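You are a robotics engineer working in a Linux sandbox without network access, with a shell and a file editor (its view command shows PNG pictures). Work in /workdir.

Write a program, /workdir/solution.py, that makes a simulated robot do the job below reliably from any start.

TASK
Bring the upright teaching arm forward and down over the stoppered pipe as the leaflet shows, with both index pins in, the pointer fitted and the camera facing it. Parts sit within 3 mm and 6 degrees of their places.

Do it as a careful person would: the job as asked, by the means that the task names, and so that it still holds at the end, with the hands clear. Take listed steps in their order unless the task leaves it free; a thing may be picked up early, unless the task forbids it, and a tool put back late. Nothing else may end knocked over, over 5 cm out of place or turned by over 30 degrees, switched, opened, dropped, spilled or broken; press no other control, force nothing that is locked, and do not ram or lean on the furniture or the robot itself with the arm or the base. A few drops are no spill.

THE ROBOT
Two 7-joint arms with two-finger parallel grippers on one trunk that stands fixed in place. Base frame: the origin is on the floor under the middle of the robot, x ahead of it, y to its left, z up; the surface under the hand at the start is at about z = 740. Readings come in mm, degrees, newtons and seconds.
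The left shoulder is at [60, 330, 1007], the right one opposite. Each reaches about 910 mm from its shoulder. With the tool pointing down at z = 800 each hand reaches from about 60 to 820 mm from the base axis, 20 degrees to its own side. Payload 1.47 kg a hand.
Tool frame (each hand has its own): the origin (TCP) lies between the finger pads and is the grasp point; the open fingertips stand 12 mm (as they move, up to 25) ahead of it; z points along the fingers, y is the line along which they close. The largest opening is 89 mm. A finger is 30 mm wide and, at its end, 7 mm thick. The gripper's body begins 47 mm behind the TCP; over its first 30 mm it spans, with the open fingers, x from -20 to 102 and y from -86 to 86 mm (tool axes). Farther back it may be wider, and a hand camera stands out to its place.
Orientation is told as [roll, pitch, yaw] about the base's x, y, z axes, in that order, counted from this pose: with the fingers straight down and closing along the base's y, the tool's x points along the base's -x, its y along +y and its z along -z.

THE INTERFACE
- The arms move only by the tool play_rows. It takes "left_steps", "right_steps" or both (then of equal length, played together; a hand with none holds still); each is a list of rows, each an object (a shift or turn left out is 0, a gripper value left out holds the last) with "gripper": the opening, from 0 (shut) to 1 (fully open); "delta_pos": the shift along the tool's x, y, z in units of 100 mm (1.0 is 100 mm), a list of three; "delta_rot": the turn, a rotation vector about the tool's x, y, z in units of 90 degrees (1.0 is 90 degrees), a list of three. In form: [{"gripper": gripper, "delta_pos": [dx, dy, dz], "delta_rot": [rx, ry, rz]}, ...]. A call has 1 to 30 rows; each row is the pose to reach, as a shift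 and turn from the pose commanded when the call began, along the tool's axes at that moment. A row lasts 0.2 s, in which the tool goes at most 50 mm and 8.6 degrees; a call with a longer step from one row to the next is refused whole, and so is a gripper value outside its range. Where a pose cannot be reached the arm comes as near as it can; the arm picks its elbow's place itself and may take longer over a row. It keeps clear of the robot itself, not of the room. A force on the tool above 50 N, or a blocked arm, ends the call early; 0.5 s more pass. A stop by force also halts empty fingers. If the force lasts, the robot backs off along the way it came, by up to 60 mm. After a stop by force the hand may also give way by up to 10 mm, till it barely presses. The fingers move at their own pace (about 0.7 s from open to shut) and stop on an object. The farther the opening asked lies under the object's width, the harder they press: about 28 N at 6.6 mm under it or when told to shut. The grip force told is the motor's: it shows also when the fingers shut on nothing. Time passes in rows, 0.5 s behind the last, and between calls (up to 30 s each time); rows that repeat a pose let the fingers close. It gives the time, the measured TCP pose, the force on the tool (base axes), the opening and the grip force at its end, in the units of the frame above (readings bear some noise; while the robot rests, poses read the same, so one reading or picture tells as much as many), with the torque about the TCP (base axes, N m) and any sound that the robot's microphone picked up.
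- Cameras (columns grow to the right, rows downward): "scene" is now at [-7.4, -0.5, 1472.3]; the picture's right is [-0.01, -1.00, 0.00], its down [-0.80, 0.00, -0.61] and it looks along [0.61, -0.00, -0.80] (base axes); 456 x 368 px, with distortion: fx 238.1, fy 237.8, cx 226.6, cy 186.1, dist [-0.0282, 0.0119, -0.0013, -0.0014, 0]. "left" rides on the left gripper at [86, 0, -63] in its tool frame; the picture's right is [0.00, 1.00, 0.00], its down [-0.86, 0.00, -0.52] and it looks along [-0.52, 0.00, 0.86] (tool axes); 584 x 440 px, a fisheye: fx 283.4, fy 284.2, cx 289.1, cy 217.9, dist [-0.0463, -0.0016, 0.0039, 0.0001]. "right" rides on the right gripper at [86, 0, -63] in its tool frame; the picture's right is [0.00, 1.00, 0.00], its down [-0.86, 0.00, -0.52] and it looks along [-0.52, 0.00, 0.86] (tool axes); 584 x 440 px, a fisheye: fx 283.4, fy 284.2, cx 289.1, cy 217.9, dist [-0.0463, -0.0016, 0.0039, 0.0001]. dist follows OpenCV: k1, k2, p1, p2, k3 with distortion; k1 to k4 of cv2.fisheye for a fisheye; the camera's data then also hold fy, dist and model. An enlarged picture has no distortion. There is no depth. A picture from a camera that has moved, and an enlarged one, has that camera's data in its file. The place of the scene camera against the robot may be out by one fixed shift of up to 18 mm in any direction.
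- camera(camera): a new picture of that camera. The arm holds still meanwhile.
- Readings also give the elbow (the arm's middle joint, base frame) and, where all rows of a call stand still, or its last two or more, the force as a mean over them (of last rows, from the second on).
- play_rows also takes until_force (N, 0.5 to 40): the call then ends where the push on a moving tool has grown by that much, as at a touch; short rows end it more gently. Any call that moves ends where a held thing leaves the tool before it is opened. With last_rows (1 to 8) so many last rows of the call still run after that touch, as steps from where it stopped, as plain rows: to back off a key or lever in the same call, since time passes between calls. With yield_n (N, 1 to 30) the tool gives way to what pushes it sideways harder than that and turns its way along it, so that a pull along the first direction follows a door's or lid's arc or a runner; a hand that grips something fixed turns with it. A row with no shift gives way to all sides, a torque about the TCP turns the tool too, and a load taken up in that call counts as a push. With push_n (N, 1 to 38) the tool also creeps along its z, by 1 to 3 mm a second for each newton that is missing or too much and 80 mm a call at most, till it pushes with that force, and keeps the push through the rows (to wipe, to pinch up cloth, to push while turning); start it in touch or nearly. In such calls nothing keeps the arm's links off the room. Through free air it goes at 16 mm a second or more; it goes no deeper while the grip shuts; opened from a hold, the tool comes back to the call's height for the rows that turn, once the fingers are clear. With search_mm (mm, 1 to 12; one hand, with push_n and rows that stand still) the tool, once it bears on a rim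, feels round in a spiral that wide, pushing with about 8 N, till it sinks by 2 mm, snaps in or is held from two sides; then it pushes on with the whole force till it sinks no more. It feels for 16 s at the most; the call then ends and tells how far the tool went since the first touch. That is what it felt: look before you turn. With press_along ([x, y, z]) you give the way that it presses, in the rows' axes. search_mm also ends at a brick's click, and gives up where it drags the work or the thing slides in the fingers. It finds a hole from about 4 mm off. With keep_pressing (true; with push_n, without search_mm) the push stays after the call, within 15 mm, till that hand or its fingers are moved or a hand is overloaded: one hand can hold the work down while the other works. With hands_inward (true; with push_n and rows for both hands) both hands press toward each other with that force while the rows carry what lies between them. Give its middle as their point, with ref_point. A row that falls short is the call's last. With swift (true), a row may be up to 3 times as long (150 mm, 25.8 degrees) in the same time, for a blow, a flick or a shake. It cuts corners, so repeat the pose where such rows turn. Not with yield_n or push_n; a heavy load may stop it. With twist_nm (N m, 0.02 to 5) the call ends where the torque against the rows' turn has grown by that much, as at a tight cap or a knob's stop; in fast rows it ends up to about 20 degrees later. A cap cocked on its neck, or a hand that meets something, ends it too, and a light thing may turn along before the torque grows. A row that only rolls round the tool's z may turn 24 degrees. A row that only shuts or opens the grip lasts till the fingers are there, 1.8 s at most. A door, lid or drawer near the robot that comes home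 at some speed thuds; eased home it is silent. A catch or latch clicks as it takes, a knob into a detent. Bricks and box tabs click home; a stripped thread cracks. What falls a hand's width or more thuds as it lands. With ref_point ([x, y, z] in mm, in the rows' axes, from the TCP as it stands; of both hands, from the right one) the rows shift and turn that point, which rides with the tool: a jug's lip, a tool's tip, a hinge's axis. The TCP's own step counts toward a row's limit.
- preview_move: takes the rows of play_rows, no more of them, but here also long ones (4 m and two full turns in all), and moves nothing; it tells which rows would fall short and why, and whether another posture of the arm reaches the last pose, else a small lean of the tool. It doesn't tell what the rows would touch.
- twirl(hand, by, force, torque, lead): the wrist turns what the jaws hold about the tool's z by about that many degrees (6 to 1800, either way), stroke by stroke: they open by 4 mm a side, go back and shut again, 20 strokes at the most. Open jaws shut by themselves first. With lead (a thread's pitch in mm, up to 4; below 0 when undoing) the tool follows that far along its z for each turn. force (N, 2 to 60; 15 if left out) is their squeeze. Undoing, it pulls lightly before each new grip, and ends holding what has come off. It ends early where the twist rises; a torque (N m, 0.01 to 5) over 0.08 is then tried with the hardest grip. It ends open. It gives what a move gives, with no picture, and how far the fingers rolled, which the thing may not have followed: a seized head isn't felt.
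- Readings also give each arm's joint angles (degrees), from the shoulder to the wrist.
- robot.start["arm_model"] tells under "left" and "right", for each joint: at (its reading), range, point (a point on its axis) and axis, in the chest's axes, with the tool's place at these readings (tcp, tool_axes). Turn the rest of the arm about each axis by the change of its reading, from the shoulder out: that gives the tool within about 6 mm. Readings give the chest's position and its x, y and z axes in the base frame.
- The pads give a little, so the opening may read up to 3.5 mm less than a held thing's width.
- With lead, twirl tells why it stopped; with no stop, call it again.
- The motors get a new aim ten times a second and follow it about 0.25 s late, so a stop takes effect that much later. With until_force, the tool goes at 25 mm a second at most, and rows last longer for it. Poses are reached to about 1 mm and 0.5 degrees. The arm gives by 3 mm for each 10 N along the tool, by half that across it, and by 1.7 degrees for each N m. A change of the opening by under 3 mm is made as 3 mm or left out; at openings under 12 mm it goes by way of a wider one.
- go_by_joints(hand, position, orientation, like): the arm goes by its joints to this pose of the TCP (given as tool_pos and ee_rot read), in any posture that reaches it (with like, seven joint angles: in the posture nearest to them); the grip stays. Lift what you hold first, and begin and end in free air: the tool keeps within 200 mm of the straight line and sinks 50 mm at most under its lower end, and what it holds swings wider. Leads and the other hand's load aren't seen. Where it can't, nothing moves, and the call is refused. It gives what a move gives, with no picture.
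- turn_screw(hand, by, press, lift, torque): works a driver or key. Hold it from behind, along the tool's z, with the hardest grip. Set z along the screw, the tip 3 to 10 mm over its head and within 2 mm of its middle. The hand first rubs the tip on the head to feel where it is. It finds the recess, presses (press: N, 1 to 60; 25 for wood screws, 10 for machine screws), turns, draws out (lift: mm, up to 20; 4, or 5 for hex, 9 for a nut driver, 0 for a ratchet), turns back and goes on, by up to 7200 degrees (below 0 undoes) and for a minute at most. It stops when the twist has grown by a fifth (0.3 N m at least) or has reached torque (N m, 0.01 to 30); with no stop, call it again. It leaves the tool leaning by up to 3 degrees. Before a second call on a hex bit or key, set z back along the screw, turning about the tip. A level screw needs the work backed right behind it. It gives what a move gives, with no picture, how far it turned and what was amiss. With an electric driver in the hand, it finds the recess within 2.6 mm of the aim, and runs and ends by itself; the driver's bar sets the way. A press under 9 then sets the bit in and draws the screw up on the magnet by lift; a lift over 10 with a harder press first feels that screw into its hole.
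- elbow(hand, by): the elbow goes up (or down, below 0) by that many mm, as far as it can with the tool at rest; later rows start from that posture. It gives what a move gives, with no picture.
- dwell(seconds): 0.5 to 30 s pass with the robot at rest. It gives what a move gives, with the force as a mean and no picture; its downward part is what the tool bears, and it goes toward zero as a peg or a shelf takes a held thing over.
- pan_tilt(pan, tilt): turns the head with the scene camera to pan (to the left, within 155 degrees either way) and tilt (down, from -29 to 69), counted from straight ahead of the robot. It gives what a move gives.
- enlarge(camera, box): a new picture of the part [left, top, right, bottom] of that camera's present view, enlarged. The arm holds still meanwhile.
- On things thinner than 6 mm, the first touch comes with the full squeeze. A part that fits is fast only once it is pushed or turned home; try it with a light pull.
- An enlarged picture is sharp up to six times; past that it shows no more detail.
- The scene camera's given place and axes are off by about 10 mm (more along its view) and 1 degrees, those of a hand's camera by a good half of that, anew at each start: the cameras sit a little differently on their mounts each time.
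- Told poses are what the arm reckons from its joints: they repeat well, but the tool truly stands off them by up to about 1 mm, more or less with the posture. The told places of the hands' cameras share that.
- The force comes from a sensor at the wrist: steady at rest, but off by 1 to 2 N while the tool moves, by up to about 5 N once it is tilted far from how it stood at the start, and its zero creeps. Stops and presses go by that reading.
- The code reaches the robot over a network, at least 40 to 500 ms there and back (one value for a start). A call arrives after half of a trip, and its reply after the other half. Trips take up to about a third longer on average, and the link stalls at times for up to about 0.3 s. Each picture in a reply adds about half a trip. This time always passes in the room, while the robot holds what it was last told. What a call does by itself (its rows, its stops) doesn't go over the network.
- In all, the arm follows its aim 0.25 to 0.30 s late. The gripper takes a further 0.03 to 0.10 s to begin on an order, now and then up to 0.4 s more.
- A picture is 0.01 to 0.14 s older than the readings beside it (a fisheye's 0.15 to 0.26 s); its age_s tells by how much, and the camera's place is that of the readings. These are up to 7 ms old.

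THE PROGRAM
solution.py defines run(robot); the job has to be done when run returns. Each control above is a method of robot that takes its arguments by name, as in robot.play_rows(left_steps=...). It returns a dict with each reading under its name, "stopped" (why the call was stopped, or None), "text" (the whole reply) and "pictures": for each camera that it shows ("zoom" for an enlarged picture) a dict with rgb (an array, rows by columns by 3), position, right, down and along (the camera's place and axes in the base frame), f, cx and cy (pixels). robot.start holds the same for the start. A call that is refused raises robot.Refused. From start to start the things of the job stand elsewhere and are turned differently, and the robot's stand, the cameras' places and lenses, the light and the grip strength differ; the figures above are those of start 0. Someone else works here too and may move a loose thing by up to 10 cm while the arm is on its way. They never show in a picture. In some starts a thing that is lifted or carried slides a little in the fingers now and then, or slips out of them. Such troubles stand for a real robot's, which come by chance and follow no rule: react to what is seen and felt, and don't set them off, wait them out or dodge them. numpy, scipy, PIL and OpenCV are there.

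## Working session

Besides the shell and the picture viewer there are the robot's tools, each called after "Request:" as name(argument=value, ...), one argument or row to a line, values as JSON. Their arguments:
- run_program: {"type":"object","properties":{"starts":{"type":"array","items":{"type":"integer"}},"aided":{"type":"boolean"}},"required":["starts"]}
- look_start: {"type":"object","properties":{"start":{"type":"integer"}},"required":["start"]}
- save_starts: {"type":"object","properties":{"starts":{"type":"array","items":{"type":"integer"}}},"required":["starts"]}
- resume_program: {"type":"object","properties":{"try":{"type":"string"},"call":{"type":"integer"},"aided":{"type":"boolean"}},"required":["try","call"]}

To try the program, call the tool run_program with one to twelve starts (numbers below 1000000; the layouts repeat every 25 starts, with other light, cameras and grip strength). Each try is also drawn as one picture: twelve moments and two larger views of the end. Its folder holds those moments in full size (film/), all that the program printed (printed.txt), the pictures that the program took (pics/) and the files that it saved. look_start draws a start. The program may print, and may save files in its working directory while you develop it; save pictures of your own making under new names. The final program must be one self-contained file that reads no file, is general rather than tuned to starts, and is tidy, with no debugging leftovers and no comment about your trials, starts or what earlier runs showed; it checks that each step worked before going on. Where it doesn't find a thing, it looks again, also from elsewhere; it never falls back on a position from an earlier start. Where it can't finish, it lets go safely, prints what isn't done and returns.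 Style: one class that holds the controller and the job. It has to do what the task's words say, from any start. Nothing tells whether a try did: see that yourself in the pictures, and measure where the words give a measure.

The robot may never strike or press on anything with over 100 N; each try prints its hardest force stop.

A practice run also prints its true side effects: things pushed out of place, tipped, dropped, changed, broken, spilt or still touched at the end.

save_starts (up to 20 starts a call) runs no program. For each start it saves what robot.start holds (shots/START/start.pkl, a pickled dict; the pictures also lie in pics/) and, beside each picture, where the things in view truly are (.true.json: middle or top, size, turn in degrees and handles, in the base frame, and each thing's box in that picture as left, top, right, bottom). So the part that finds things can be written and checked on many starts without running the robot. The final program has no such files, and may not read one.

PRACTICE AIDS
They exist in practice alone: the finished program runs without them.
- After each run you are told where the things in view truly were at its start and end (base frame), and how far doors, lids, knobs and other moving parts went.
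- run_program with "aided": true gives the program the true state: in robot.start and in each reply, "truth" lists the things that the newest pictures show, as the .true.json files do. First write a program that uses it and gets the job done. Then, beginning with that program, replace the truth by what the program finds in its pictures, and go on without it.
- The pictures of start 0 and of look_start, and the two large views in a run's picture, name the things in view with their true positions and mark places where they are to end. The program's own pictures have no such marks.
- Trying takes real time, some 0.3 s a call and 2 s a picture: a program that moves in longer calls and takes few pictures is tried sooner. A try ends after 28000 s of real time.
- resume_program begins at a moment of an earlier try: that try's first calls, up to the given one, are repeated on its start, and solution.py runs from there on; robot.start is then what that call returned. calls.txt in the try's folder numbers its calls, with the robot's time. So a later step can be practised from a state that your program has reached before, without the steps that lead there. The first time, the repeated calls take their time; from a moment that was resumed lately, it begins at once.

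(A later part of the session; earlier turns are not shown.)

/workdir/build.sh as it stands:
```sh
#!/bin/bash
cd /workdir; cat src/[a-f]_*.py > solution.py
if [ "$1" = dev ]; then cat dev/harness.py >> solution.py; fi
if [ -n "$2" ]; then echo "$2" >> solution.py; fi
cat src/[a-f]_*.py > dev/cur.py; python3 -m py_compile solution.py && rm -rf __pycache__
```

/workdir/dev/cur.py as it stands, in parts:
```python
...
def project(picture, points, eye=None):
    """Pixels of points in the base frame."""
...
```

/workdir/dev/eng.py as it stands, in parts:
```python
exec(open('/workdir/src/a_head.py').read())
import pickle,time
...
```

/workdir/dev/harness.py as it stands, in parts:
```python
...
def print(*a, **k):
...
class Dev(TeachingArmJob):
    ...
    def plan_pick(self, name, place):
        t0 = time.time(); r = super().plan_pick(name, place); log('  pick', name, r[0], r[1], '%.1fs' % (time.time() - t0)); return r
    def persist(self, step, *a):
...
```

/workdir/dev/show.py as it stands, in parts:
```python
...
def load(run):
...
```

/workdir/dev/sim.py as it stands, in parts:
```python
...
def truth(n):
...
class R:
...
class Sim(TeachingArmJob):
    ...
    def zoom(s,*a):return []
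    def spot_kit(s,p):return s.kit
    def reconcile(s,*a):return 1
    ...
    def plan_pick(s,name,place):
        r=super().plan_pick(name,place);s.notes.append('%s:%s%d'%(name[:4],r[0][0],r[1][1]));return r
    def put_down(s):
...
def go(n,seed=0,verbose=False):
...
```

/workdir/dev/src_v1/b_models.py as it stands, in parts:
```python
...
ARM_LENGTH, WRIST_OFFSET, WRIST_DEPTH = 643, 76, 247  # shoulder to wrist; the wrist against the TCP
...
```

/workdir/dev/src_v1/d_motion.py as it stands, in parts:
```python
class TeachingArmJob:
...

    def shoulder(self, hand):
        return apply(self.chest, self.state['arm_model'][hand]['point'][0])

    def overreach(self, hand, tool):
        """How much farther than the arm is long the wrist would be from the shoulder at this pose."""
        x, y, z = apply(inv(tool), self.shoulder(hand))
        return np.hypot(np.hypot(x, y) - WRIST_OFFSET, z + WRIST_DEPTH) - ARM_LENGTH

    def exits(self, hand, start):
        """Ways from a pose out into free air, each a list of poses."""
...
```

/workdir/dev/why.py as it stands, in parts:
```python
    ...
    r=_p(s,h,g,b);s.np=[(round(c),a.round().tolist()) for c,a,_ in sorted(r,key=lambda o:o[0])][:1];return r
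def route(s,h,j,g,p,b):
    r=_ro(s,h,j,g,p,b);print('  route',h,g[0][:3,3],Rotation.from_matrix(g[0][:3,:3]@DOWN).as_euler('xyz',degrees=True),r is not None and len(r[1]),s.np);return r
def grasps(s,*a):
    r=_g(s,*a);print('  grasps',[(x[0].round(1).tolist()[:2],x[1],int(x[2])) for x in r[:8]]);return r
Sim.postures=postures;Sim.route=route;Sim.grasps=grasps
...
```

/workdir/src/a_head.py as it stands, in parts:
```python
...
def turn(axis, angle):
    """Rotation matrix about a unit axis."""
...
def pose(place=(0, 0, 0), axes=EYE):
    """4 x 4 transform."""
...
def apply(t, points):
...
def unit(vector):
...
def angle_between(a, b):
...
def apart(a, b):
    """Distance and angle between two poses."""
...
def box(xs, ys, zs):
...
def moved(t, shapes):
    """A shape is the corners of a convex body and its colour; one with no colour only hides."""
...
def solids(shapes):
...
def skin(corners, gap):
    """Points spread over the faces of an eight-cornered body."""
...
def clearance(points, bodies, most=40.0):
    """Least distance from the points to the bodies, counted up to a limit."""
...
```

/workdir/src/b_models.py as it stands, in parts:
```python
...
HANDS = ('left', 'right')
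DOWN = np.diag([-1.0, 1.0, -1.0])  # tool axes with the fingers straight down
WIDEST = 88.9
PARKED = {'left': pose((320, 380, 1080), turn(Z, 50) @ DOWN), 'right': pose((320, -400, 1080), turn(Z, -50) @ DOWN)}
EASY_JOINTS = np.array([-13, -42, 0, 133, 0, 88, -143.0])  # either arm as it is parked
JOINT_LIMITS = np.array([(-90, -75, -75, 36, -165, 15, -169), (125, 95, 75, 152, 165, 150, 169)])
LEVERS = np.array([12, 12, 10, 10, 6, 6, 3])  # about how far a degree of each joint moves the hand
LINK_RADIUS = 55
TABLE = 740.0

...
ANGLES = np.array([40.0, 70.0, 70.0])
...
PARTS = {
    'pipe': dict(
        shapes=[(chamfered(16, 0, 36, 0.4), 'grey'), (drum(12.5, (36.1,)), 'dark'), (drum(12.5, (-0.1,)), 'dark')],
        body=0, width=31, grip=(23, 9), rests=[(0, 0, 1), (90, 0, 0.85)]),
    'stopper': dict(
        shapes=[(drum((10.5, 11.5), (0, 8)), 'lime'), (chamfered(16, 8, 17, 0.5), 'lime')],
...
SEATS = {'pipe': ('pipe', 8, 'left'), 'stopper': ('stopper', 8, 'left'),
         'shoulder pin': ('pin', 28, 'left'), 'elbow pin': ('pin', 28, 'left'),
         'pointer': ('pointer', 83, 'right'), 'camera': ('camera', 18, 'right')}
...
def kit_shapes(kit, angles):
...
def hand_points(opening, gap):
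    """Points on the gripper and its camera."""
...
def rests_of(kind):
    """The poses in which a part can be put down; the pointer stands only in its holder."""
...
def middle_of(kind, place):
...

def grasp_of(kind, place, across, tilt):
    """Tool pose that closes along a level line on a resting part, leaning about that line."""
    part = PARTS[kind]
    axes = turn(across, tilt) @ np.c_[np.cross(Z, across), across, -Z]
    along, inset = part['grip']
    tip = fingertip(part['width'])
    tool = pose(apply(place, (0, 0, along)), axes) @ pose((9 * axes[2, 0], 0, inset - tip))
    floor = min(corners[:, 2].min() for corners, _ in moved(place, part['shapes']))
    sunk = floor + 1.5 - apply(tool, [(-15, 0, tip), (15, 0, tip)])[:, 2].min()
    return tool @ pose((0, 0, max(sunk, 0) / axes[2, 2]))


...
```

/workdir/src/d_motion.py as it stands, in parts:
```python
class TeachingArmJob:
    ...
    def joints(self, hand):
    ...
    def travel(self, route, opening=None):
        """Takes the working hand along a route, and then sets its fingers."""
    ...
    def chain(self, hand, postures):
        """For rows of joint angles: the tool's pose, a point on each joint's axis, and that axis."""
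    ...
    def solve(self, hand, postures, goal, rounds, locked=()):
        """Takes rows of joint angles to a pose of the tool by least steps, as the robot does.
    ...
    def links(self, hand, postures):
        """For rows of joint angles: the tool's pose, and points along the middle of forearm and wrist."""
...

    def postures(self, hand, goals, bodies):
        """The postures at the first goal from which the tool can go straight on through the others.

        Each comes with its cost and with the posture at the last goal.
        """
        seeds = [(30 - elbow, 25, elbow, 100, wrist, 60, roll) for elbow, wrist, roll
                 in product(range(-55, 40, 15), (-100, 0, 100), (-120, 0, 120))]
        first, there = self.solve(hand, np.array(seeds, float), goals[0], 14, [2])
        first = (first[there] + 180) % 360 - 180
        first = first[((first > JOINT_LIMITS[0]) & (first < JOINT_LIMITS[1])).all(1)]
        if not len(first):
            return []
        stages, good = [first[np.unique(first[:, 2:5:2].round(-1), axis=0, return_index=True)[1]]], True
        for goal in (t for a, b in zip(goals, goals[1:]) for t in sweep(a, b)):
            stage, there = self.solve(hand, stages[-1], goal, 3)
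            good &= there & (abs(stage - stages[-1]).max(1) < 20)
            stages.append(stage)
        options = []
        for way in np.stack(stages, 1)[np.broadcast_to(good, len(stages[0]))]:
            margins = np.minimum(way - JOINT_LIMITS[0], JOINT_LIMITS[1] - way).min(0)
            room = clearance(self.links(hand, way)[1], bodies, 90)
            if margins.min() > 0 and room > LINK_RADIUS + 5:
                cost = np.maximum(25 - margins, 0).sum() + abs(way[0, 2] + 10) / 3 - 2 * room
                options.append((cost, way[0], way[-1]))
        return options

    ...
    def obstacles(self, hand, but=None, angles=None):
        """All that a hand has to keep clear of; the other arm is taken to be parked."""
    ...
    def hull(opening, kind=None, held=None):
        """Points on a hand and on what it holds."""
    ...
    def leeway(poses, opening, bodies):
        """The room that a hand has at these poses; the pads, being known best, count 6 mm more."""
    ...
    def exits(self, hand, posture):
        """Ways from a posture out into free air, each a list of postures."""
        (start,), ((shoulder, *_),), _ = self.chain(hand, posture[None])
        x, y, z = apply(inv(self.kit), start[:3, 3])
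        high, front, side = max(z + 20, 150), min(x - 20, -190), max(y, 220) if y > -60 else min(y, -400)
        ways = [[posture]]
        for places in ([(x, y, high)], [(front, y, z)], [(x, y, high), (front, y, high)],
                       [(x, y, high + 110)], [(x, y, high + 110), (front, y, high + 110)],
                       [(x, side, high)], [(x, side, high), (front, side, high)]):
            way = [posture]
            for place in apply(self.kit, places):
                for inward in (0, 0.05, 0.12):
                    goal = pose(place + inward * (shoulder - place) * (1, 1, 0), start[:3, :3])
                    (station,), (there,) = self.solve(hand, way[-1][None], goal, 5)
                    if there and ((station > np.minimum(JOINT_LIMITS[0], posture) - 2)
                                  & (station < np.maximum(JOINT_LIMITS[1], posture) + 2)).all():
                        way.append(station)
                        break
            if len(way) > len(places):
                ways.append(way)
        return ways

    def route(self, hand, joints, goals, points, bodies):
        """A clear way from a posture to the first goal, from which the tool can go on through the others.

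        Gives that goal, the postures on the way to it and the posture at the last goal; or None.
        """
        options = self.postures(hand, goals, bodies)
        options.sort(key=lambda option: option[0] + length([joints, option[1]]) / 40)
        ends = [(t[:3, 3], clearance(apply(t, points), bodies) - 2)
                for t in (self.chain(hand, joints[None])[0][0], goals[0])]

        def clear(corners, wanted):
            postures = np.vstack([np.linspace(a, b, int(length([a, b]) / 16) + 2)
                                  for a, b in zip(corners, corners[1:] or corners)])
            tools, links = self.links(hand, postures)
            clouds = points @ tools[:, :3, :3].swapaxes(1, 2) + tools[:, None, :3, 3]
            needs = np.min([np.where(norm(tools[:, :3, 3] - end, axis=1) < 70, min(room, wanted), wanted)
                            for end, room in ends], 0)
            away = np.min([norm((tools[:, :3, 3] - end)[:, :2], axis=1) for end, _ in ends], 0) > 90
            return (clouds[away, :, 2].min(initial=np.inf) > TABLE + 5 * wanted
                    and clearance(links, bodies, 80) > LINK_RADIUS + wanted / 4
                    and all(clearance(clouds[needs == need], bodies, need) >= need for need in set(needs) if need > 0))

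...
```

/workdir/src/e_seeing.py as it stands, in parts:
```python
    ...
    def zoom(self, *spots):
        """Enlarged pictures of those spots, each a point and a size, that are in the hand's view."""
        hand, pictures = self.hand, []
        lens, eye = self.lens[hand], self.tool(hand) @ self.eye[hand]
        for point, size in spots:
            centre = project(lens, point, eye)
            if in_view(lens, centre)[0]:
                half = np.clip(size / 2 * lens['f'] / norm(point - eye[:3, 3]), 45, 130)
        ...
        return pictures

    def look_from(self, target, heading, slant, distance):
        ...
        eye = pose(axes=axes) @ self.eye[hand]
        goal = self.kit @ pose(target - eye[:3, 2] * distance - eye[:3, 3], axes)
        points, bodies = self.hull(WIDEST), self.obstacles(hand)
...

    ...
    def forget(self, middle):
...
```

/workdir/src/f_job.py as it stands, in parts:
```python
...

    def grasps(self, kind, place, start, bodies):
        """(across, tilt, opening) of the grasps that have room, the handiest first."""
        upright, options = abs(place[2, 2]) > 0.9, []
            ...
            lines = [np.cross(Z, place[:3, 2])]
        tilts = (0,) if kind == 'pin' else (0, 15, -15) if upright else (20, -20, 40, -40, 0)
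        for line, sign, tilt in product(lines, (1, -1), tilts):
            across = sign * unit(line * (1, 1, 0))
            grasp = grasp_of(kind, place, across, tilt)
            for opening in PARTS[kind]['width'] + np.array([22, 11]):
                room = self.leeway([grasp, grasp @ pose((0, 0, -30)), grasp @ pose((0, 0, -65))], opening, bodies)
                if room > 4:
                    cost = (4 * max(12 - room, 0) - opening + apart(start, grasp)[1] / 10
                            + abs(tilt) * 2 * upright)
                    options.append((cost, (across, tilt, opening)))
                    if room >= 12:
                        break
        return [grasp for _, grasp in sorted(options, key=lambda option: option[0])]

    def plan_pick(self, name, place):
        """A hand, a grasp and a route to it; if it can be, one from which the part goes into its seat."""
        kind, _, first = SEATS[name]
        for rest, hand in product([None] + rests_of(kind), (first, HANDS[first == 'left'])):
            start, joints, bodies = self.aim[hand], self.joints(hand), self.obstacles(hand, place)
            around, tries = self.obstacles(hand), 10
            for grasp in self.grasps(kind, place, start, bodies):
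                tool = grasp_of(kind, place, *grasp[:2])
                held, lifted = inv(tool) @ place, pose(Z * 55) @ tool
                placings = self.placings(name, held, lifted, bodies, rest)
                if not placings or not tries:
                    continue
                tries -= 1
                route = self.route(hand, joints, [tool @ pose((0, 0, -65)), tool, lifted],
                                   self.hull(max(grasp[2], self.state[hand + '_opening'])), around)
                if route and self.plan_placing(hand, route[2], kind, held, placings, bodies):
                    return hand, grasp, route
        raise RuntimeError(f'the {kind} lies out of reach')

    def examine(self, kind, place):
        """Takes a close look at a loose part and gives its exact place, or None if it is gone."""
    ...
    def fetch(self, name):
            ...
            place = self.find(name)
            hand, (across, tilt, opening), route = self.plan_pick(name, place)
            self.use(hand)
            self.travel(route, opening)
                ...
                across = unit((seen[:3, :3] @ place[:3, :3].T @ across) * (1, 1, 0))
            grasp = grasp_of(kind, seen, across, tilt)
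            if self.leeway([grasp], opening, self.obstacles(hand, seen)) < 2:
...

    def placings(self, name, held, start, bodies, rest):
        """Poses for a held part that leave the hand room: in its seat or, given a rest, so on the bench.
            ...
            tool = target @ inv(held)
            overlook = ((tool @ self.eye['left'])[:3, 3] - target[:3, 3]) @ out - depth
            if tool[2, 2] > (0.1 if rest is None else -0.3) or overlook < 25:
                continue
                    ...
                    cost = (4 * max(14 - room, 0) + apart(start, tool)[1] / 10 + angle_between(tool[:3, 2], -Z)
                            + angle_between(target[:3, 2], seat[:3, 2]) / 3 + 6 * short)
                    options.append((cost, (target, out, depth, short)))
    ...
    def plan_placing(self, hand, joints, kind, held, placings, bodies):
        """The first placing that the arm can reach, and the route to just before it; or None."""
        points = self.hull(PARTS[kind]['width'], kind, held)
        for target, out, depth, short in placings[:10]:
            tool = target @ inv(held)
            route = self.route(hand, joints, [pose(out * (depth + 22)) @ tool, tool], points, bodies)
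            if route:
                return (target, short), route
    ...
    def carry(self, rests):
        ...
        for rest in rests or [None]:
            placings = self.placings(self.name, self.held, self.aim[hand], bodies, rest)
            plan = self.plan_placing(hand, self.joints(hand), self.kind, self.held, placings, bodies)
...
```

```bash
cd /workdir; export OMP_NUM_THREADS=1; python3 - <<'E'
import sys
exec(open('/workdir/dev/sim.py').read().split("if __name__")[0])
np.set_printoptions(precision=1)
for n in range(12):
    Y,L,holder=truth(n);kit=pose((623,Y,740))
    out=[]
    for i,(_,k,p) in enumerate(L):
        ks=kit_shapes(kit,ANGLES if k not in('pipe','stopper') else np.zeros(3))
        pts=np.vstack([skin(box(*zip(c.min(0),c.max(0))),4) for c,_ in PARTS[k]['shapes']])
        pts=apply(p,pts)
        others=[s for j,(_,kk,pp) in enumerate(L) if j!=i for s in moved(pp,PARTS[kk]['shapes'])]+(holder if k!='pointer' else [])
        out.append('%s kit %.0f oth %.0f'%(k[:4],clearance(pts,solids(ks),200),clearance(pts,solids(others),200)))
    print(n,Y,' | '.join(out))
Y,L,holder=truth(11);kit=pose((623,Y,740));p=L[0][2];print(p)
for sign in (1,-1):
  g=grasp_of('pin',p,sign*unit(np.cross(Z,p[:3,2])),0);print(g[:3,3])
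  for op in (40,29,25):
    pts=hand_points(op,6)
    for part in (pts[pts[:,2]>5],pts[pts[:,2]<=5]):
        print(sign,op,[(i,round(clearance(apply(g,part),[b],16),1)) for i,b in enumerate(solids(kit_shapes(kit,ANGLES))) if clearance(apply(g,part),[b],16)<16])
E
```

```text
0 110.0 pin kit 60 oth 83 | pin kit 21 oth 42 | pipe kit 49 oth 200 | stop kit 52 oth 200 | came kit 118 oth 40 | poin kit 123 oth 182
1 160.0 pin kit 55 oth 45 | pin kit 63 oth 47 | pipe kit 75 oth 80 | stop kit 51 oth 185 | came kit 44 oth 29 | poin kit 105 oth 96
2 60.0 pin kit 58 oth 40 | pin kit 41 oth 36 | pipe kit 116 oth 33 | stop kit 55 oth 33 | came kit 47 oth 32 | poin kit 129 oth 154
3 60.0 pin kit 68 oth 64 | pin kit 51 oth 44 | pipe kit 167 oth 58 | stop kit 159 oth 200 | came kit 128 oth 52 | poin kit 128 oth 149
4 160.0 pin kit 55 oth 25 | pin kit 27 oth 26 | pipe kit 34 oth 188 | stop kit 24 oth 82 | came kit 106 oth 40 | poin kit 56 oth 107
5 60.0 pin kit 80 oth 42 | pin kit 70 oth 42 | pipe kit 22 oth 53 | stop kit 29 oth 48 | came kit 51 oth 85 | poin kit 36 oth 143
6 160.0 pin kit 50 oth 62 | pin kit 32 oth 38 | pipe kit 134 oth 47 | stop kit 131 oth 200 | came kit 46 oth 36 | poin kit 116 oth 96
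7 60.0 pin kit 18 oth 44 | pin kit 42 oth 28 | pipe kit 97 oth 39 | stop kit 62 oth 24 | came kit 53 oth 23 | poin kit 65 oth 43
8 160.0 pin kit 23 oth 77 | pin kit 24 oth 84 | pipe kit 104 oth 63 | stop kit 24 oth 82 | came kit 69 oth 61 | poin kit 35 oth 72
9 60.0 pin kit 83 oth 34 | pin kit 67 oth 32 | pipe kit 85 oth 35 | stop kit 38 oth 35 | came kit 53 oth 27 | poin kit 105 oth 83
10 110.0 pin kit 65 oth 41 | pin kit 36 oth 43 | pipe kit 111 oth 34 | stop kit 172 oth 200 | came kit 48 oth 0 | poin kit 99 oth 15
11 160.0 pin kit 9 oth 98 | pin kit 50 oth 117 | pipe kit 112 oth 87 | stop kit 174 oth 157 | came kit 126 oth 111 | poin kit 85 oth 125
[[  0.2   0.   -1.  592.2]
 [ -1.    0.   -0.2 250.8]
 [  0.    1.    0.  748.2]
 [  0.    0.    0.    1. ]]
[538.8 237.5 767. ]
1 40 [(0, 0), (1, 0)]
1 40 [(0, np.float64(12.1)), (1, np.float64(8.6))]
1 29 [(0, 0), (1, np.float64(0.3))]
1 29 [(0, np.float64(11.1)), (1, np.float64(7.6))]
1 25 [(0, 0), (1, np.float64(1.3))]
1 25 [(0, np.float64(10.9)), (1, np.float64(7.5))]
[538.8 237.5 767. ]
-1 40 [(0, 0), (1, 0)]
-1 40 [(0, np.float64(12.1)), (1, np.float64(8.6))]
-1 29 [(0, 0), (1, np.float64(0.3))]
-1 29 [(0, np.float64(11.1)), (1, np.float64(7.6))]
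-1 25 [(0, 0), (1, np.float64(1.3))]
-1 25 [(0, np.float64(10.9)), (1, np.float64(7.5))]
```

```bash
cd /workdir; export OMP_NUM_THREADS=1; cat > dev/ed.py <<'E'
class Ed:
    def __init__(s,p):s.p='/workdir/'+p;s.s=open(s.p).read()
    def rep(s,a,b,n=1):
        assert s.s.count(a)>=1,('missing',a)
        assert n==0 or s.s.count(a)==n,('count',s.s.count(a),a)
        s.s=s.s.replace(a,b);open(s.p,'w').write(s.s);return s
    def between(s,a,b,new):
        i=s.s.index(a);j=s.s.index(b,i+1) if b else len(s.s);s.s=s.s[:i]+new+s.s[j:];open(s.p,'w').write(s.s);return s
A,B,C,D,E,F=(Ed('src/'+n) for n in ('a_head.py','b_models.py','c_vision.py','d_motion.py','e_seeing.py','f_job.py'))
E
python3 - <<'X'
exec(open('dev/ed.py').read())
B.rep("def grasp_of(kind, place, across, tilt):","def grasp_of(kind, place, across, tilt, aside):").rep("pose((9 * axes[2, 0], 0, inset - tip))","pose((aside + 9 * axes[2, 0], 0, inset - tip))")
F.between("        for line, sign, tilt in product(lines, (1, -1), tilts):","    def examine(",'''        for line, sign, tilt in product(lines, (1, -1), tilts):
            across = sign * unit(line * (1, 1, 0))
            for play, aside in ((22, 0), (11, 0), (6, 0), (6, 6), (6, -6)):
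                tool, opening = grasp_of(kind, place, across, tilt, aside), PARTS[kind]['width'] + play
                room = self.leeway([tool @ pose((0, 0, -back)) for back in (0, 30, 65)], opening, bodies)
                if room > 4:
                    cost = (4 * max(12 - room, 0) + 60 / play + abs(aside) + apart(start, tool)[1] / 20
                            + abs(tilt) * (2 if upright else 0.1))
                    options.append((cost, ((across, tilt, aside), opening)))
                    if room >= 12:
                        break
        return [grasp for _, grasp in sorted(options, key=lambda option: option[0])]

    def plan_pick(self, name, place):
        """A hand, a grasp, an opening and a route, or None; if it can be, the grasp also suits the seat."""
        kind, _, first = SEATS[name]
        hands, grasps = (first, HANDS[first == 'left']), {}
        for rest, hand in product([None] + rests_of(kind), hands):
            bodies, around = self.obstacles(hand, place), self.obstacles(hand)
            if hand not in grasps:
                grasps[hand] = self.grasps(kind, place, self.aim[hand], bodies)
            for grasp, opening in grasps[hand][:40]:
                tool = grasp_of(kind, place, *grasp)
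                held, lifted = inv(tool) @ place, pose(Z * 55) @ tool
                placings = self.placings(name, held, lifted, bodies, rest)
                route = placings and self.route(hand, self.joints(hand), [tool @ pose((0, 0, -65)), tool, lifted],
                                                self.hull(max(opening, self.state[hand + '_opening'])), around)
                if route and self.plan_placing(hand, route[2], kind, held, placings, bodies):
                    return hand, grasp, opening, route
        return None

''')
F.rep('''"""(across, tilt, opening) of the grasps that have room, the handiest first."""''','''"""The grasps that have room, each with its opening, the handiest first."""''')
F.rep('''            hand, (across, tilt, opening), route = self.plan_pick(name, place)
''','''            plan = self.plan_pick(name, place)
            if plan is None:
                self.forget(middle_of(kind, place))
                raise RuntimeError(f'the {kind} lies out of reach')
            hand, (across, tilt, aside), opening, route = plan
''').rep("grasp_of(kind, seen, across, tilt)","grasp_of(kind, seen, across, tilt, aside)")
F.rep('''        for target, out, depth, short in placings[:10]:
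            tool = target @ inv(held)
            route = self.route(hand, joints, [pose(out * (depth + 22)) @ tool, tool], points, bodies)
''','''        for target, out, depth, short in placings[:12]:
            tool = target @ inv(held)
            goals = [pose(out * (depth + 22)) @ tool, tool, pose((out if depth else -tool[:3, 2]) * 60) @ tool]
            route = self.route(hand, joints, goals, points, bodies)
''')
D.rep('''        ends = [(t[:3, 3], clearance(apply(t, points), bodies) - 2)
                for t in (self.chain(hand, joints[None])[0][0], goals[0])]
''','''        (start,), arm = self.links(hand, joints[None])
        ends = [(t[:3, 3], clearance(apply(t, points), bodies) - 2) for t in (start, goals[0])]
        arm_room = clearance(arm, bodies, 80) - 2
''').rep("> LINK_RADIUS + wanted / 4","> min(LINK_RADIUS + wanted / 4, arm_room)")
X
sed -i "s/s.notes.append('%s:%s%d'%(name\[:4\],r\[0\]\[0\],r\[1\]\[1\]));return r/s.notes.append('%s:%s%d%s%s'%(name[:4],r[0][0],r[1][1],'a'*bool(r[1][2]),'t'*(r[2]-PARTS[SEATS[name][0]]['width']<10)) if r else name+':none');return r/" dev/sim.py
sed -i "s/log('  pick', name, r\[0\], r\[1\], /log('  pick', name, r and r[:3], /" dev/harness.py
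sed -i "s/(x\[0\].round(1).tolist()\[:2\],x\[1\],int(x\[2\]))/(x[0][0].round(1).tolist()[:2],*x[0][1:],x[1])/" dev/why.py
./build.sh dev; python3 dev/sim.py 0 1 2 | sed 's/nolook l 70 nolook l 250/NL/'
```

```text
0/0 10s cpu2 n211 pipe:l0 stop:l-15 shou:l0 elbo:l0 short16.5 poin:r0 came:r40 down came:l-20 down came:r0 | OK 
1/0 8s cpu2 n192 pipe:l0 stop:l0 shou:l0 elbo:l0 short16.5 poin:r0 came:r-20 down came:r0 | OK 
2/0 14s cpu8 n184 NL pipe:l0 stop:l0at shou:l0 elbo:l0 short16.5 poin:r0 came:r-20 down came:r0 | OK 
3/0 15s cpu10 n171 NL pipe:l0 stop:l15 shou:l0 elbo:l0 short16.5 poin:r0 came:r0 | OK 
4/0 12s cpu2 n214 pipe:l0 stop:l0 shou:l0 elbo:l0 short16.5 poin:r0 came:r0 down came:r-20 down came:r0 | OK 
5/0 12s cpu7 n164 NL pipe:l0 stop:l0at shou:l0 elbo:l0 short16.5 poin:r0 came:r15 | OK 
6/0 9s cpu2 n207 pipe:l0 stop:l0 shou:l0 elbo:l0 short16.5 poin:r0 came:r0 down came:r-20 down came:r0 | OK 
7/0 21s cpu9 n157 NL pipe:l0 stop:l15 shou:l0 elbo:l0 short16.5 poin:r0 came:r-20at down came:l0 | Giving up: there is no clear way out for the right hand. Not done: camera.
The hand could not be tak 
8/0 15s cpu2 n173 pipe:l0 stop:l0 shou:l0 elbo:l0 short16.5 poin:r0 came:r-20 down came:l0 | Giving up: there is no clear way out for the right hand. Not done: camera.
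The hand could not be tak 
9/0 14s cpu8 n202 NL pipe:l0 stop:l0at shou:l0 elbo:l0 short16.5 poin:r0 came:r0 down came:r40 down came:r0 | OK 
10/0 7s cpu0 n192 pipe:l0 stop:l0 shou:l0 elbo:l0 short16.5 poin:r0 came:r-20 down came:r0 | OK 
11/0 5s cpu2 n105 pipe:l0 stop:l0 shoulder pin:none | Giving up: the pin lies out of reach. Not done: shoulder pin, elbow pin, pointer, camera. 
0/1 14s cpu1 n191 pipe:l0 stop:l0at shou:l0 elbo:l0 short16.5 poin:r0 came:r0 down came:r-20 down came:l0 | Giving up: there is no clear way out for the right hand. Not done: camera.
The hand could not be tak 
1/1 7s cpu2 n196 pipe:l0 stop:l0 shou:l0 elbo:l0 short16.5 poin:r0 came:r-20 down came:r0 | OK 
2/1 9s cpu3 n181 NL pipe:l0 stop:l0at shou:l0 elbo:l0 short16.5 poin:r0 came:r40 down came:r0 | OK 
3/1 15s cpu10 n171 NL pipe:l0 stop:l15 shou:l0 elbo:l0 short16.5 poin:r0 came:r0 | OK 
4/1 9s cpu2 n214 pipe:l0 stop:l0 shou:l0 elbo:l0 short16.5 poin:r0 came:r0 down came:r-20 down came:r0 | OK 
5/1 17s cpu11 n191 NL pipe:l0 stop:l-15 shou:l0at down shou:l0 elbo:l0 short16.5 poin:r0 came:r0 down came:r0 | OK 
6/1 7s cpu2 n196 pipe:l0 stop:l0 shou:l0 elbo:l0 short16.5 poin:r0 came:r40 down came:r0 | OK 
7/1 13s cpu7 n174 NL pipe:l15 stop:l15 shou:l0 elbo:l0 short16.5 poin:r0 came:r40 down came:r0 | OK 
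8/1 13s cpu1 n173 pipe:l0 stop:l0 shou:l0 elbo:l0 short16.5 poin:r0 came:r-20 down came:l0 | Giving up: there is no clear way out for the right hand. Not done: camera.
The hand could not be tak 
9/1 7s cpu1 n187 NL pipe:l0 stop:l-15 shou:l0 elbo:l0 short16.5 poin:r0 came:r-20 down came:r0 | OK 
10/1 6s cpu1 n199 pipe:l0 stop:l0 shou:l0 elbo:l0 short16.5 poin:r0 came:l-20 down came:r0 | OK 
11/1 7s cpu2 n185 pipe:l0 stop:l0 shou:l0t elbo:l0 short16.5 poin:r0 came:r0 | OK 
0/2 6s cpu1 n192 pipe:l0 stop:l0 shou:l0 elbo:l0 short16.5 poin:r0 came:l-20 down came:r0 | OK 
1/2 12s cpu2 n196 pipe:l0 stop:l0 shou:l0 elbo:l0 short16.5 poin:r0 came:r-20 down came:r0 | OK 
2/2 12s cpu7 n182 NL pipe:l0 stop:l0at shou:l0 elbo:l0 short16.5 poin:r0 came:r40 down came:r0 | OK 
3/2 16s cpu11 n167 NL pipe:l0 stop:l15 shou:l0 elbo:l0 short16.5 poin:r0 came:r0 | OK 
4/2 2s cpu1 n33 pipe:none | Giving up: the pipe lies out of reach. Not done: pipe, stopper, upper arm, forearm, wrist, joint ang 
5/2 13s cpu7 n176 NL pipe:l0 stop:l15 shou:l0 elbo:l0 short16.5 poin:r0 came:r0 down came:r0 | OK 
6/2 7s cpu1 n193 pipe:l0 stop:l0 shou:l0 elbo:l0 short16.5 poin:r0 came:r40 down came:r0 | OK 
7/2 13s cpu7 n178 NL pipe:l0 stop:l15 shou:l0 elbo:l0 short16.5 poin:r0 came:r40 down came:r0 | OK 
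8/2 13s cpu1 n172 pipe:l0 stop:l0 shou:l0 elbo:l0 short16.5 poin:r0 came:r-20 down came:l0 | Giving up: there is no clear way out for the right hand. Not done: camera.
The hand could not be tak 
9/2 15s cpu8 n184 NL pipe:l0 stop:l-15 shou:l0 elbo:l0 short16.5 poin:r0 came:r-20 down came:r0 | OK 
10/2 6s cpu1 n194 pipe:l0 stop:l0 shou:l0 elbo:l0 short16.5 poin:r0 came:l-20 down came:r0 | OK 
11/2 8s cpu2 n180 pipe:l15 stop:l0 shou:l0 elbo:l0 short16.5 poin:r0 came:r0 | OK 
```

```bash
cd /workdir; export OMP_NUM_THREADS=1; python3 - <<'E'
import sys
exec(open('/workdir/dev/sim.py').read().split("if __name__")[0])
_pk=Sim.park
def park(s):
    try:_pk(s)
    except RuntimeError:
        h=s.hand;j=s.joints(h);print(j,s.tool(h)[:3,3],s.state[h+'_ee_rot'],file=sys.stderr);b=s.obstacles(h);pts=s.hull(s.opening())
        for w in s.exits(h,j):
            t,l=s.links(h,np.array(w));print([(x[:3,3],round(clearance(apply(x,pts),b)),round(clearance(y,b,90))) for x,y in zip(t,l)],file=sys.stderr)
        raise SystemExit
Sim.park=park
try:go(8,0)
except SystemExit:pass
try:go(7,0)
except SystemExit:pass
Y,L,holder=truth(11);r=R();r.start=pickle.load(open(f'/workdir/shots/11/start.pkl','rb'));j=Sim(r);j.kit=pose((623,Y,740));p=L[0][2];j.angles=ANGLES
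b=j.obstacles('left')
for sign in (1,-1):
  for a in (0,6,-6):
    g=grasp_of('pin',p,sign*unit(np.cross(Z,p[:3,2])),0,a);print(sign,a,j.leeway([g],24,b),j.placings('shoulder pin',inv(g)@p,g,b,None)[:1])
E
```

```text
[ 68.  78.   2.  34. -45. 125. 138.] [403.  76. 821.] [ -0.  70. 105.]
[(array([403.,  76., 821.]), 40, 85)]
[(array([403.,  76., 821.]), 40, 85), (array([403.,  76., 890.]), 40, 30)]
[(array([403.,  76., 821.]), 40, 85), (array([383.,  76., 821.]), 40, 76)]
[(array([403.,  76., 821.]), 40, 85), (array([403.,  76., 890.]), 40, 30), (array([383.,  76., 890.]), 40, 25)]
[(array([403.,  76., 821.]), 40, 85), (array([ 386.,   56., 1000.]), 21, 0)]
[(array([403.,  76., 821.]), 40, 85), (array([ 386.,   56., 1000.]), 21, 0), (array([ 383.,   76., 1000.]), 11, 0)]
[ 65.  69.   4.  51. -44. 119. 144.] [403.  56. 815.] [  0.  70. 105.]
[(array([403.,  56., 815.]), 40, 73)]
[(array([403.,  56., 815.]), 40, 73), (array([403.,  56., 890.]), 40, 21)]
[(array([403.,  56., 815.]), 40, 73), (array([383.,  56., 815.]), 40, 68)]
[(array([403.,  56., 815.]), 40, 73), (array([403.,  56., 890.]), 40, 21), (array([383.,  56., 890.]), 40, 20)]
[(array([403.,  56., 815.]), 40, 73), (array([ 403.,   56., 1000.]), 29, 0)]
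[(array([403.,  56., 815.]), 40, 73), (array([ 403.,   56., 1000.]), 29, 0), (array([ 383.,   56., 1000.]), 21, 0)]
Traceback (most recent call last):
  File "<stdin>", line 16, in <module>
  File "<string>", line 532, in __init__
  File "<string>", line 552, in tool
  File "<string>", line 24, in turn
TypeError: cannot unpack non-iterable numpy.float64 object
```

```bash
cd /workdir; export OMP_NUM_THREADS=1; python3 - <<'X'
exec(open('dev/ed.py').read())
B.rep("PARKED = {'left': pose((320, 380, 1080), turn(Z, 50) @ DOWN), 'right': pose((320, -400, 1080), turn(Z, -50) @ DOWN)}",
"""PARKED = {hand: pose((280, 400 * side, 1130), turn(Z, 60 * side) @ DOWN)
          for hand, side in zip(HANDS, (1, -1))}""")
B.rep("[-13, -42, 0, 133, 0, 88, -143.0]","[-18, -50, 0, 131, 0, 97, -138.0]").rep("(-90, -75, -75, 36,","(-90, -75, -75, 40,")
B.rep("LINK_RADIUS = 55\n","ARM_LENGTH, LINK_RADIUS = 642, 55  # from shoulder to wrist with the elbow at its limit\nWRIST_ASIDE, WRIST_BEHIND = 76, 247  # where the wrist is against the TCP\n")
D.rep('''    def postures(self, hand, goals, bodies):''','''    def shoulder(self, hand):
        return apply(self.chest, self.state['arm_model'][hand]['point'][0])

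    def spare(self, hand, tool):
        """How much of the arm's length is to spare with the tool at this pose."""
        x, y, z = apply(inv(tool), self.shoulder(hand))
        return ARM_LENGTH - np.hypot(np.hypot(x, y) - WRIST_ASIDE, z + WRIST_BEHIND)

    def postures(self, hand, goals, bodies):''')
D.rep('''        seeds = [(30 - elbow''','''        if any(self.spare(hand, goal) < 0 for goal in goals):
            return []
        seeds = [(30 - elbow''')
D.between("        (start,), ((shoulder, *_),), _ = self.chain","    def route(",'''        start = self.chain(hand, posture[None])[0][0]
        x, y, z = apply(inv(self.kit), start[:3, 3])
        high, front, side = max(z + 20, 150), min(x - 20, -190), max(y, 220) if y > -60 else min(y, -400)
        inward = unit((self.shoulder(hand) - start[:3, 3]) * (1, 1, 0))
        low, top = np.minimum(JOINT_LIMITS[0], posture) - 3, np.maximum(JOINT_LIMITS[1], posture) + 3
        ways = [[posture]]
        for places in ([(x, y, high)], [(front, y, z)], [(x, y, high), (front, y, high)],
                       [(x, y, high + 110)], [(x, y, high + 110), (front, y, high + 110)],
                       [(x, side, high)], [(x, side, high), (front, side, high)], [(x, y, high) + 120 * inward]):
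            way = [posture]
            for place in apply(self.kit, places):
                goal = pose(place, start[:3, :3])
                goal = pose(inward * 1.2 * max(5 - self.spare(hand, goal), 0)) @ goal
                (station,), (there,) = self.solve(hand, way[-1][None], goal, 5)
                if there and (station > low).all() and (station < top).all():
                    way.append(station)
            if len(way) > len(places):
                ways.append(way)
        return ways

''')
F.rep("def placings(self, name, held, start, bodies, rest):","def placings(self, hand, name, held, start, bodies, rest):")
F.rep("self.placings(name, held, lifted","self.placings(hand, name, held, lifted").rep("self.placings(self.name,","self.placings(hand, self.name,")
F.rep("self.eye['left']","self.eye[hand]")
F.rep('''            if tool[2, 2] > (0.1 if rest is None else -0.3) or overlook < 25:''','''            spare = self.spare(hand, pose(out * 50) @ tool)
            if tool[2, 2] > (0.1 if rest is None else -0.3) or overlook < 25 or spare < 0:''')
F.rep("+ angle_between(target[:3, 2], seat[:3, 2]) / 3 + 6 * short)","+ angle_between(target[:3, 2], seat[:3, 2]) / 3 + 6 * short + max(120 - spare, 0) / 6)")
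F.rep("-tool[:3, 2]) * 60) @ tool]","-tool[:3, 2]) * 50) @ tool]")
F.rep("(0, 15, -15) if upright","(0, 7, -7, 15, -15) if upright")
F.rep("def grasps(self, kind, place, start, bodies):","def grasps(self, hand, kind, place, bodies):").rep("self.grasps(kind, place, self.aim[hand], bodies)","self.grasps(hand, kind, place, bodies)").rep("apart(start, tool)[1] / 20","apart(self.aim[hand], tool)[1] / 20")
F.rep('''                room = self.leeway([tool @ pose((0, 0, -back)) for back in (0, 30, 65)], opening, bodies)
''','''                if self.spare(hand, pose(Z * 55) @ tool) < 0:
                    break
                room = self.leeway([tool @ pose((0, 0, -back)) for back in (0, 30, 65)], opening, bodies)
''')
F.rep("grasps[hand][:40]","grasps[hand][:80]")
E.between("        goal = self.kit @ pose(target - eye","    def spot_kit(",'''        spot, view = apply(self.kit, target), pose(-eye[:3, 2] * distance - eye[:3, 3], axes)
        hinge = unit(np.cross(Z, self.shoulder(hand) - spot))
        points, bodies = self.hull(WIDEST), self.obstacles(hand)
        for lean in (0, 8, 16):
            goal = pose(spot, turn(hinge, lean) @ self.kit[:3, :3]) @ view
            route = (clearance(apply(goal, points), bodies) > 20
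                     and self.route(hand, self.joints(hand), [goal], points, bodies))
            if route:
                self.travel(route, WIDEST)
                return True
        return False

''')
X
./build.sh dev; python3 - <<'E'
import sys
exec(open('/workdir/dev/sim.py').read().split("if __name__")[0])
YY,L,holder=truth(11);r=R();r.start=pickle.load(open(f'/workdir/shots/11/start.pkl','rb'));j=Sim(r);j.kit=pose((623,YY,740));p=L[0][2];j.angles=ANGLES
b=j.obstacles('left')
print(j.solve('left',EASY_JOINTS[None],PARKED['left'],5,[2]))
for sign in (1,-1):
  for a in (0,6,-6):
    g=grasp_of('pin',p,sign*unit(np.cross(Z,p[:3,2])),0,a);print(sign,a,j.leeway([g],24,b),[x[3] for x in j.placings('left','shoulder pin',inv(g)@p,g,b,None)])
E
python3 dev/why.py 11 0 > /tmp/o;  awk '/STEP install ..shoul/,0' /tmp/o | head -12; python3 dev/why.py 4 2 > /tmp/o; head -1 /tmp/o; awk '/STEP install/,0' /tmp/o | head -5
```

```text
(array([[ -18.,  -46.,    0.,  127.,   -0.,   98., -138.]]), array([ True]))
1 0 0 []
1 6 0 []
1 -6 0 []
-1 0 0 [0, 0, 0, 0, 0, 0, 0, 0, 0, 0, 0, 0, 0]
-1 6 0 [0, 0, 0, 0, 0, 0, 0, 0, 0, 0, 0, 0, 0]
-1 -6 0 [0, 0, 0, 0, 0, 0, 0, 0, 0, 0, 15, 15, 15]
STEP install ('shoulder pin',)
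  grasps []
  grasps []
Giving up: the pin lies out of reach. Not done: shoulder pin, elbow pin, pointer, camera.
  route right [ 280. -400. 1130.] [  0.   0. -60.] 2 [(-180, [1.0, -47.0, -10.0, 127.0, -7.0, 99.0, -127.0])]
   go r 0 [ 472. -393. 1062.] [  68.  -14. -165.] [ 28.  -8.  -4. 130. -65.  90.  19.]
   go r 0 [ 280. -400. 1130.] [  0.   0. -60.] [   1.  -47.  -10.  127.   -7.   99. -127.]
11/0 4s cpu0 n102 pipe:l0 stop:l0 shoulder pin:none |  
[('pin', array([377.,  79., 748.])), ('pin', array([485., 146., 748.])), ('pipe', array([756., 292., 758.])), ('stopper', array([505., 255., 752.])), ('camera', array([ 644., -243.,  751.])), ('pointer', array([ 510., -183.,  838.]))]
STEP install ('pipe',)
  grasps []
  grasps []
Giving up: the pipe lies out of reach. Not done: pipe, stopper, upper arm, forearm, wrist, joint angles, shoulder pin, elbow pin, pointer, camera.
  route left [ 280.  400. 1130.] [ 0.  0. 60.] 2 [(-180, [1.0, -47.0, -10.0, 127.0, -7.0, 99.0, -127.0])]
```

```bash
cd /workdir; cat dev/show.py | head -40; ls runs/018_start1 runs/018_start1/film; grep -n "#" runs/018_start1/log.txt | head -5 | cut -c1-150
```

```text
# usage: show.py run fitindex... (fN) or picture numbers (pN); writes m.png
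import sys,pickle,glob
exec(open('/workdir/dev/cur.py').read())
np.set_printoptions(precision=2,suppress=True,linewidth=200)
def load(run):
    d=pickle.load(open(glob.glob(f'/workdir/runs/{run}*/dev.pkl')[0],'rb'))
    for p in d['pics'].values():p['soft']=cv2.GaussianBlur(p['rgb'].astype(np.float32),(0,0),.6)
    return d
def tile(f,ims,cols):
    h=max(i.shape[0] for i in ims);w=max(i.shape[1] for i in ims);M=np.zeros((-(-len(ims)//cols)*h,min(cols,len(ims))*w,3),np.uint8)
    for k,i in enumerate(ims):M[k//cols*h:k//cols*h+i.shape[0],k%cols*w:k%cols*w+i.shape[1]]=i
    cv2.imwrite(f,M[...,::-1])
def overlay(p,shapes,label='',sc=1):
    im=cv2.resize(p['rgb'],None,fx=sc,fy=sc,interpolation=cv2.INTER_AREA if sc<1 else cv2.INTER_CUBIC)
    if shapes:
        m=outline(p,p['eye'],shapes,[solid(c) for c,_ in shapes])
        if len(m['size']):
            e,f=find_edges(p,m,shapes,.8);ok=f&(norm(e-m['pixel'],axis=1)*m['size']<np.maximum(.5,.8*m['size']))
            for u,g in zip(m['pixel'],ok):cv2.circle(im,tuple(((u+.5)*sc-.5).round().astype(int).tolist()),1,(0,255,0) if g else(255,0,255),-1)
    im=np.ascontiguousarray(im if p['camera']=='scene' else im[::-1,::-1]);cv2.putText(im,label,(3,13),0,.5,(255,255,0));return im
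def job_for(d,kit=None,angles=None,fitted=()):
    j=TeachingArmJob.__new__(TeachingArmJob);j.kit=d['kit'] if kit is None else kit;j.angles=np.zeros(3) if angles is None else angles;j.fitted=fitted if isinstance(fitted,dict) else {n:pose() for n in fitted};j.leaflet=[];j.holder=[];j.loose=[]
    for s in d['states'].values():j.leaflet=s['leaflet'] or j.leaflet
    return j
def fit_shapes(d,F,out=None):
    kit,angles,places,_=out or F['out'];j=job_for(d,fitted=F['fitted'])
    return [s for t,pl in zip(F['things'],places) for s in moved(pl,PARTS[t[0]]['shapes'])]+[(c,col if any(F['kit_spread']) else None) for c,col in kit_shapes(kit,angles)]+j.fitted_shapes(kit,angles,F['but'])
if __name__=='__main__':
    ims=[];sc=.75;cols=4
    for a in sys.argv[1:]:
        if a[0]=='s':sc=float(a[1:])
        elif a[0]=='c':cols=int(a[1:])
        elif a[0]=='f':
            F=d['fits'][int(a[1:])]
            ims+=[overlay(d['pics'][n],fit_shapes(d,F),f'{run} {a} {F["who"]} p{n}',sc) for n in F['pics']]
        elif a[0]=='k':ims.append(overlay(d['pics'][int(a[1:])],kit_shapes(d['kit'],np.zeros(3))+[(c,'plain') for c,_ in job_for(d).leaflet],a,sc))
        elif a[0]=='p':ims.append(overlay(d['pics'][int(a[1:])],[],f'{run} {a}',sc))
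        else:run=a;d=load(a)
    tile('/workdir/m.png',ims,cols)
runs/018_start1:
calls.txt
dev.pkl
film
film.png
log.txt
pics
printed.txt
solution.py

runs/018_start1/film:
00_367s.png
01_389s.png
02_440s.png
03_466s.png
04_518s.png
05_545s.png
06_606s.png
07_639s.png
08_712s.png
09_750s.png
10_833s.png
11_834s.png
3:  #160 t370 pl l 7  [434.6  53.  833.7] [  0. -12.  30.] F [ 0.2 -0.6  0.5] op 39.6 J [148, -36, -102, 128, -59, 58, -68]  
6:  #162 t372 pl l 3  [443.9  54.2 814.5] [  0. -12.  39.] F [ 0.1 -0.5  0.5] op 39.6 J [153, -37, -108, 125, -60, 58, -59]  
7:  #163 t375 pl l 13 {'until_force': 6} [450.9  60.7 770. ] [  0. -12.  39.] F [ 0.1 -0.4  0.4] op 39.6 J [158, -42, -116, 125, -66, 55, -56]  
8:  #164 t376 pl l 1  [450.9  60.7 770. ] [  0. -12.  39.] F [ 0.  -0.7  0.8] op 22.4 J [158, -42, -116, 125, -66, 55, -56]  
9:  #165 t377 pl l 1  [451.4  59.8 771.7] [  0. -12.  39.] F [ 0.4 -0.5  3.2] op 18.5 J [158, -41, -115, 125, -66, 55, -56]  
```

```bash
cd /workdir; python3 -c "
import cv2,glob,numpy as np
fs=sorted(glob.glob('runs/018_start1/film/*.png'));ims=[cv2.imread(f) for f in fs];print(ims[0].shape)
cv2.imwrite('m.png',np.hstack([cv2.resize(ims[i],None,fx=.8,fy=.8) for i in (1,10)]))"
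```

```text
(400, 640, 3)
```

View /workdir/m.png

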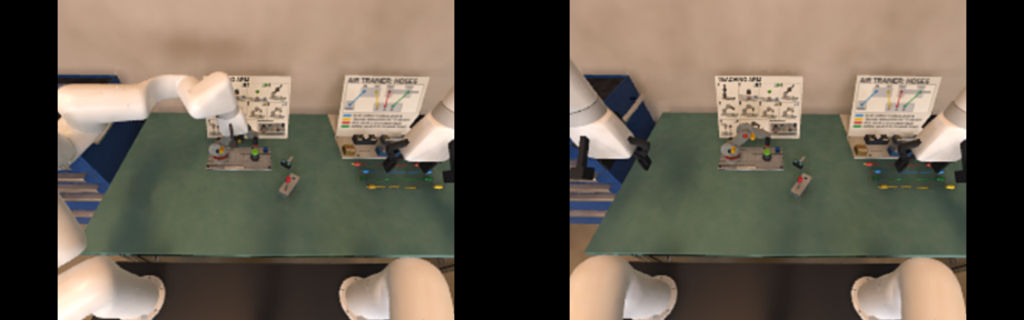

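```bash
cd /workdir; python3 - <<'E'
exec(open('/workdir/dev/show.py').read().split("if __name__")[0])
d=load('019')
ims=[]
c=[(n,p['opening'],'model' in p and p['model']) for n,p in d['pics'].items() if p['camera']!='scene'];print(c)
p=[p for p in d['pics'].values() if p.get('model')=='fisheye'][0]
im=cv2.resize(p['rgb'],None,fx=3,fy=3,interpolation=cv2.INTER_CUBIC);im=(255*(im/255.)**.55).astype(np.uint8)
tip=12.5
for z in range(0,51,10):
  for y in (0,7.5,14):
    u=project(p,apply(p['tool'],(15,45.3+y,tip-z)))[0];cv2.circle(im,tuple(((u+.5)*3).astype(int).tolist()),2,(255,0,0),-1)
cv2.imwrite('m.png',im[650:1320,1050:1752,::-1])
E
```

```text
[(0, 88.8, 'fisheye'), (8, 88.8, 'fisheye'), (10, 88.8, 'fisheye'), (12, 88.8, False), (14, 88.8, False), (16, 88.8, 'fisheye'), (18, 88.8, False), (20, 88.8, 'fisheye'), (25, 88.8, 'fisheye'), (27, 88.8, 'fisheye'), (29, 88.8, False), (32, 88.8, 'fisheye'), (35, 88.8, 'fisheye'), (37, 52.8, False), (44, 30.4, False), (52, 52.8, False), (59, 32.0, False)]
```

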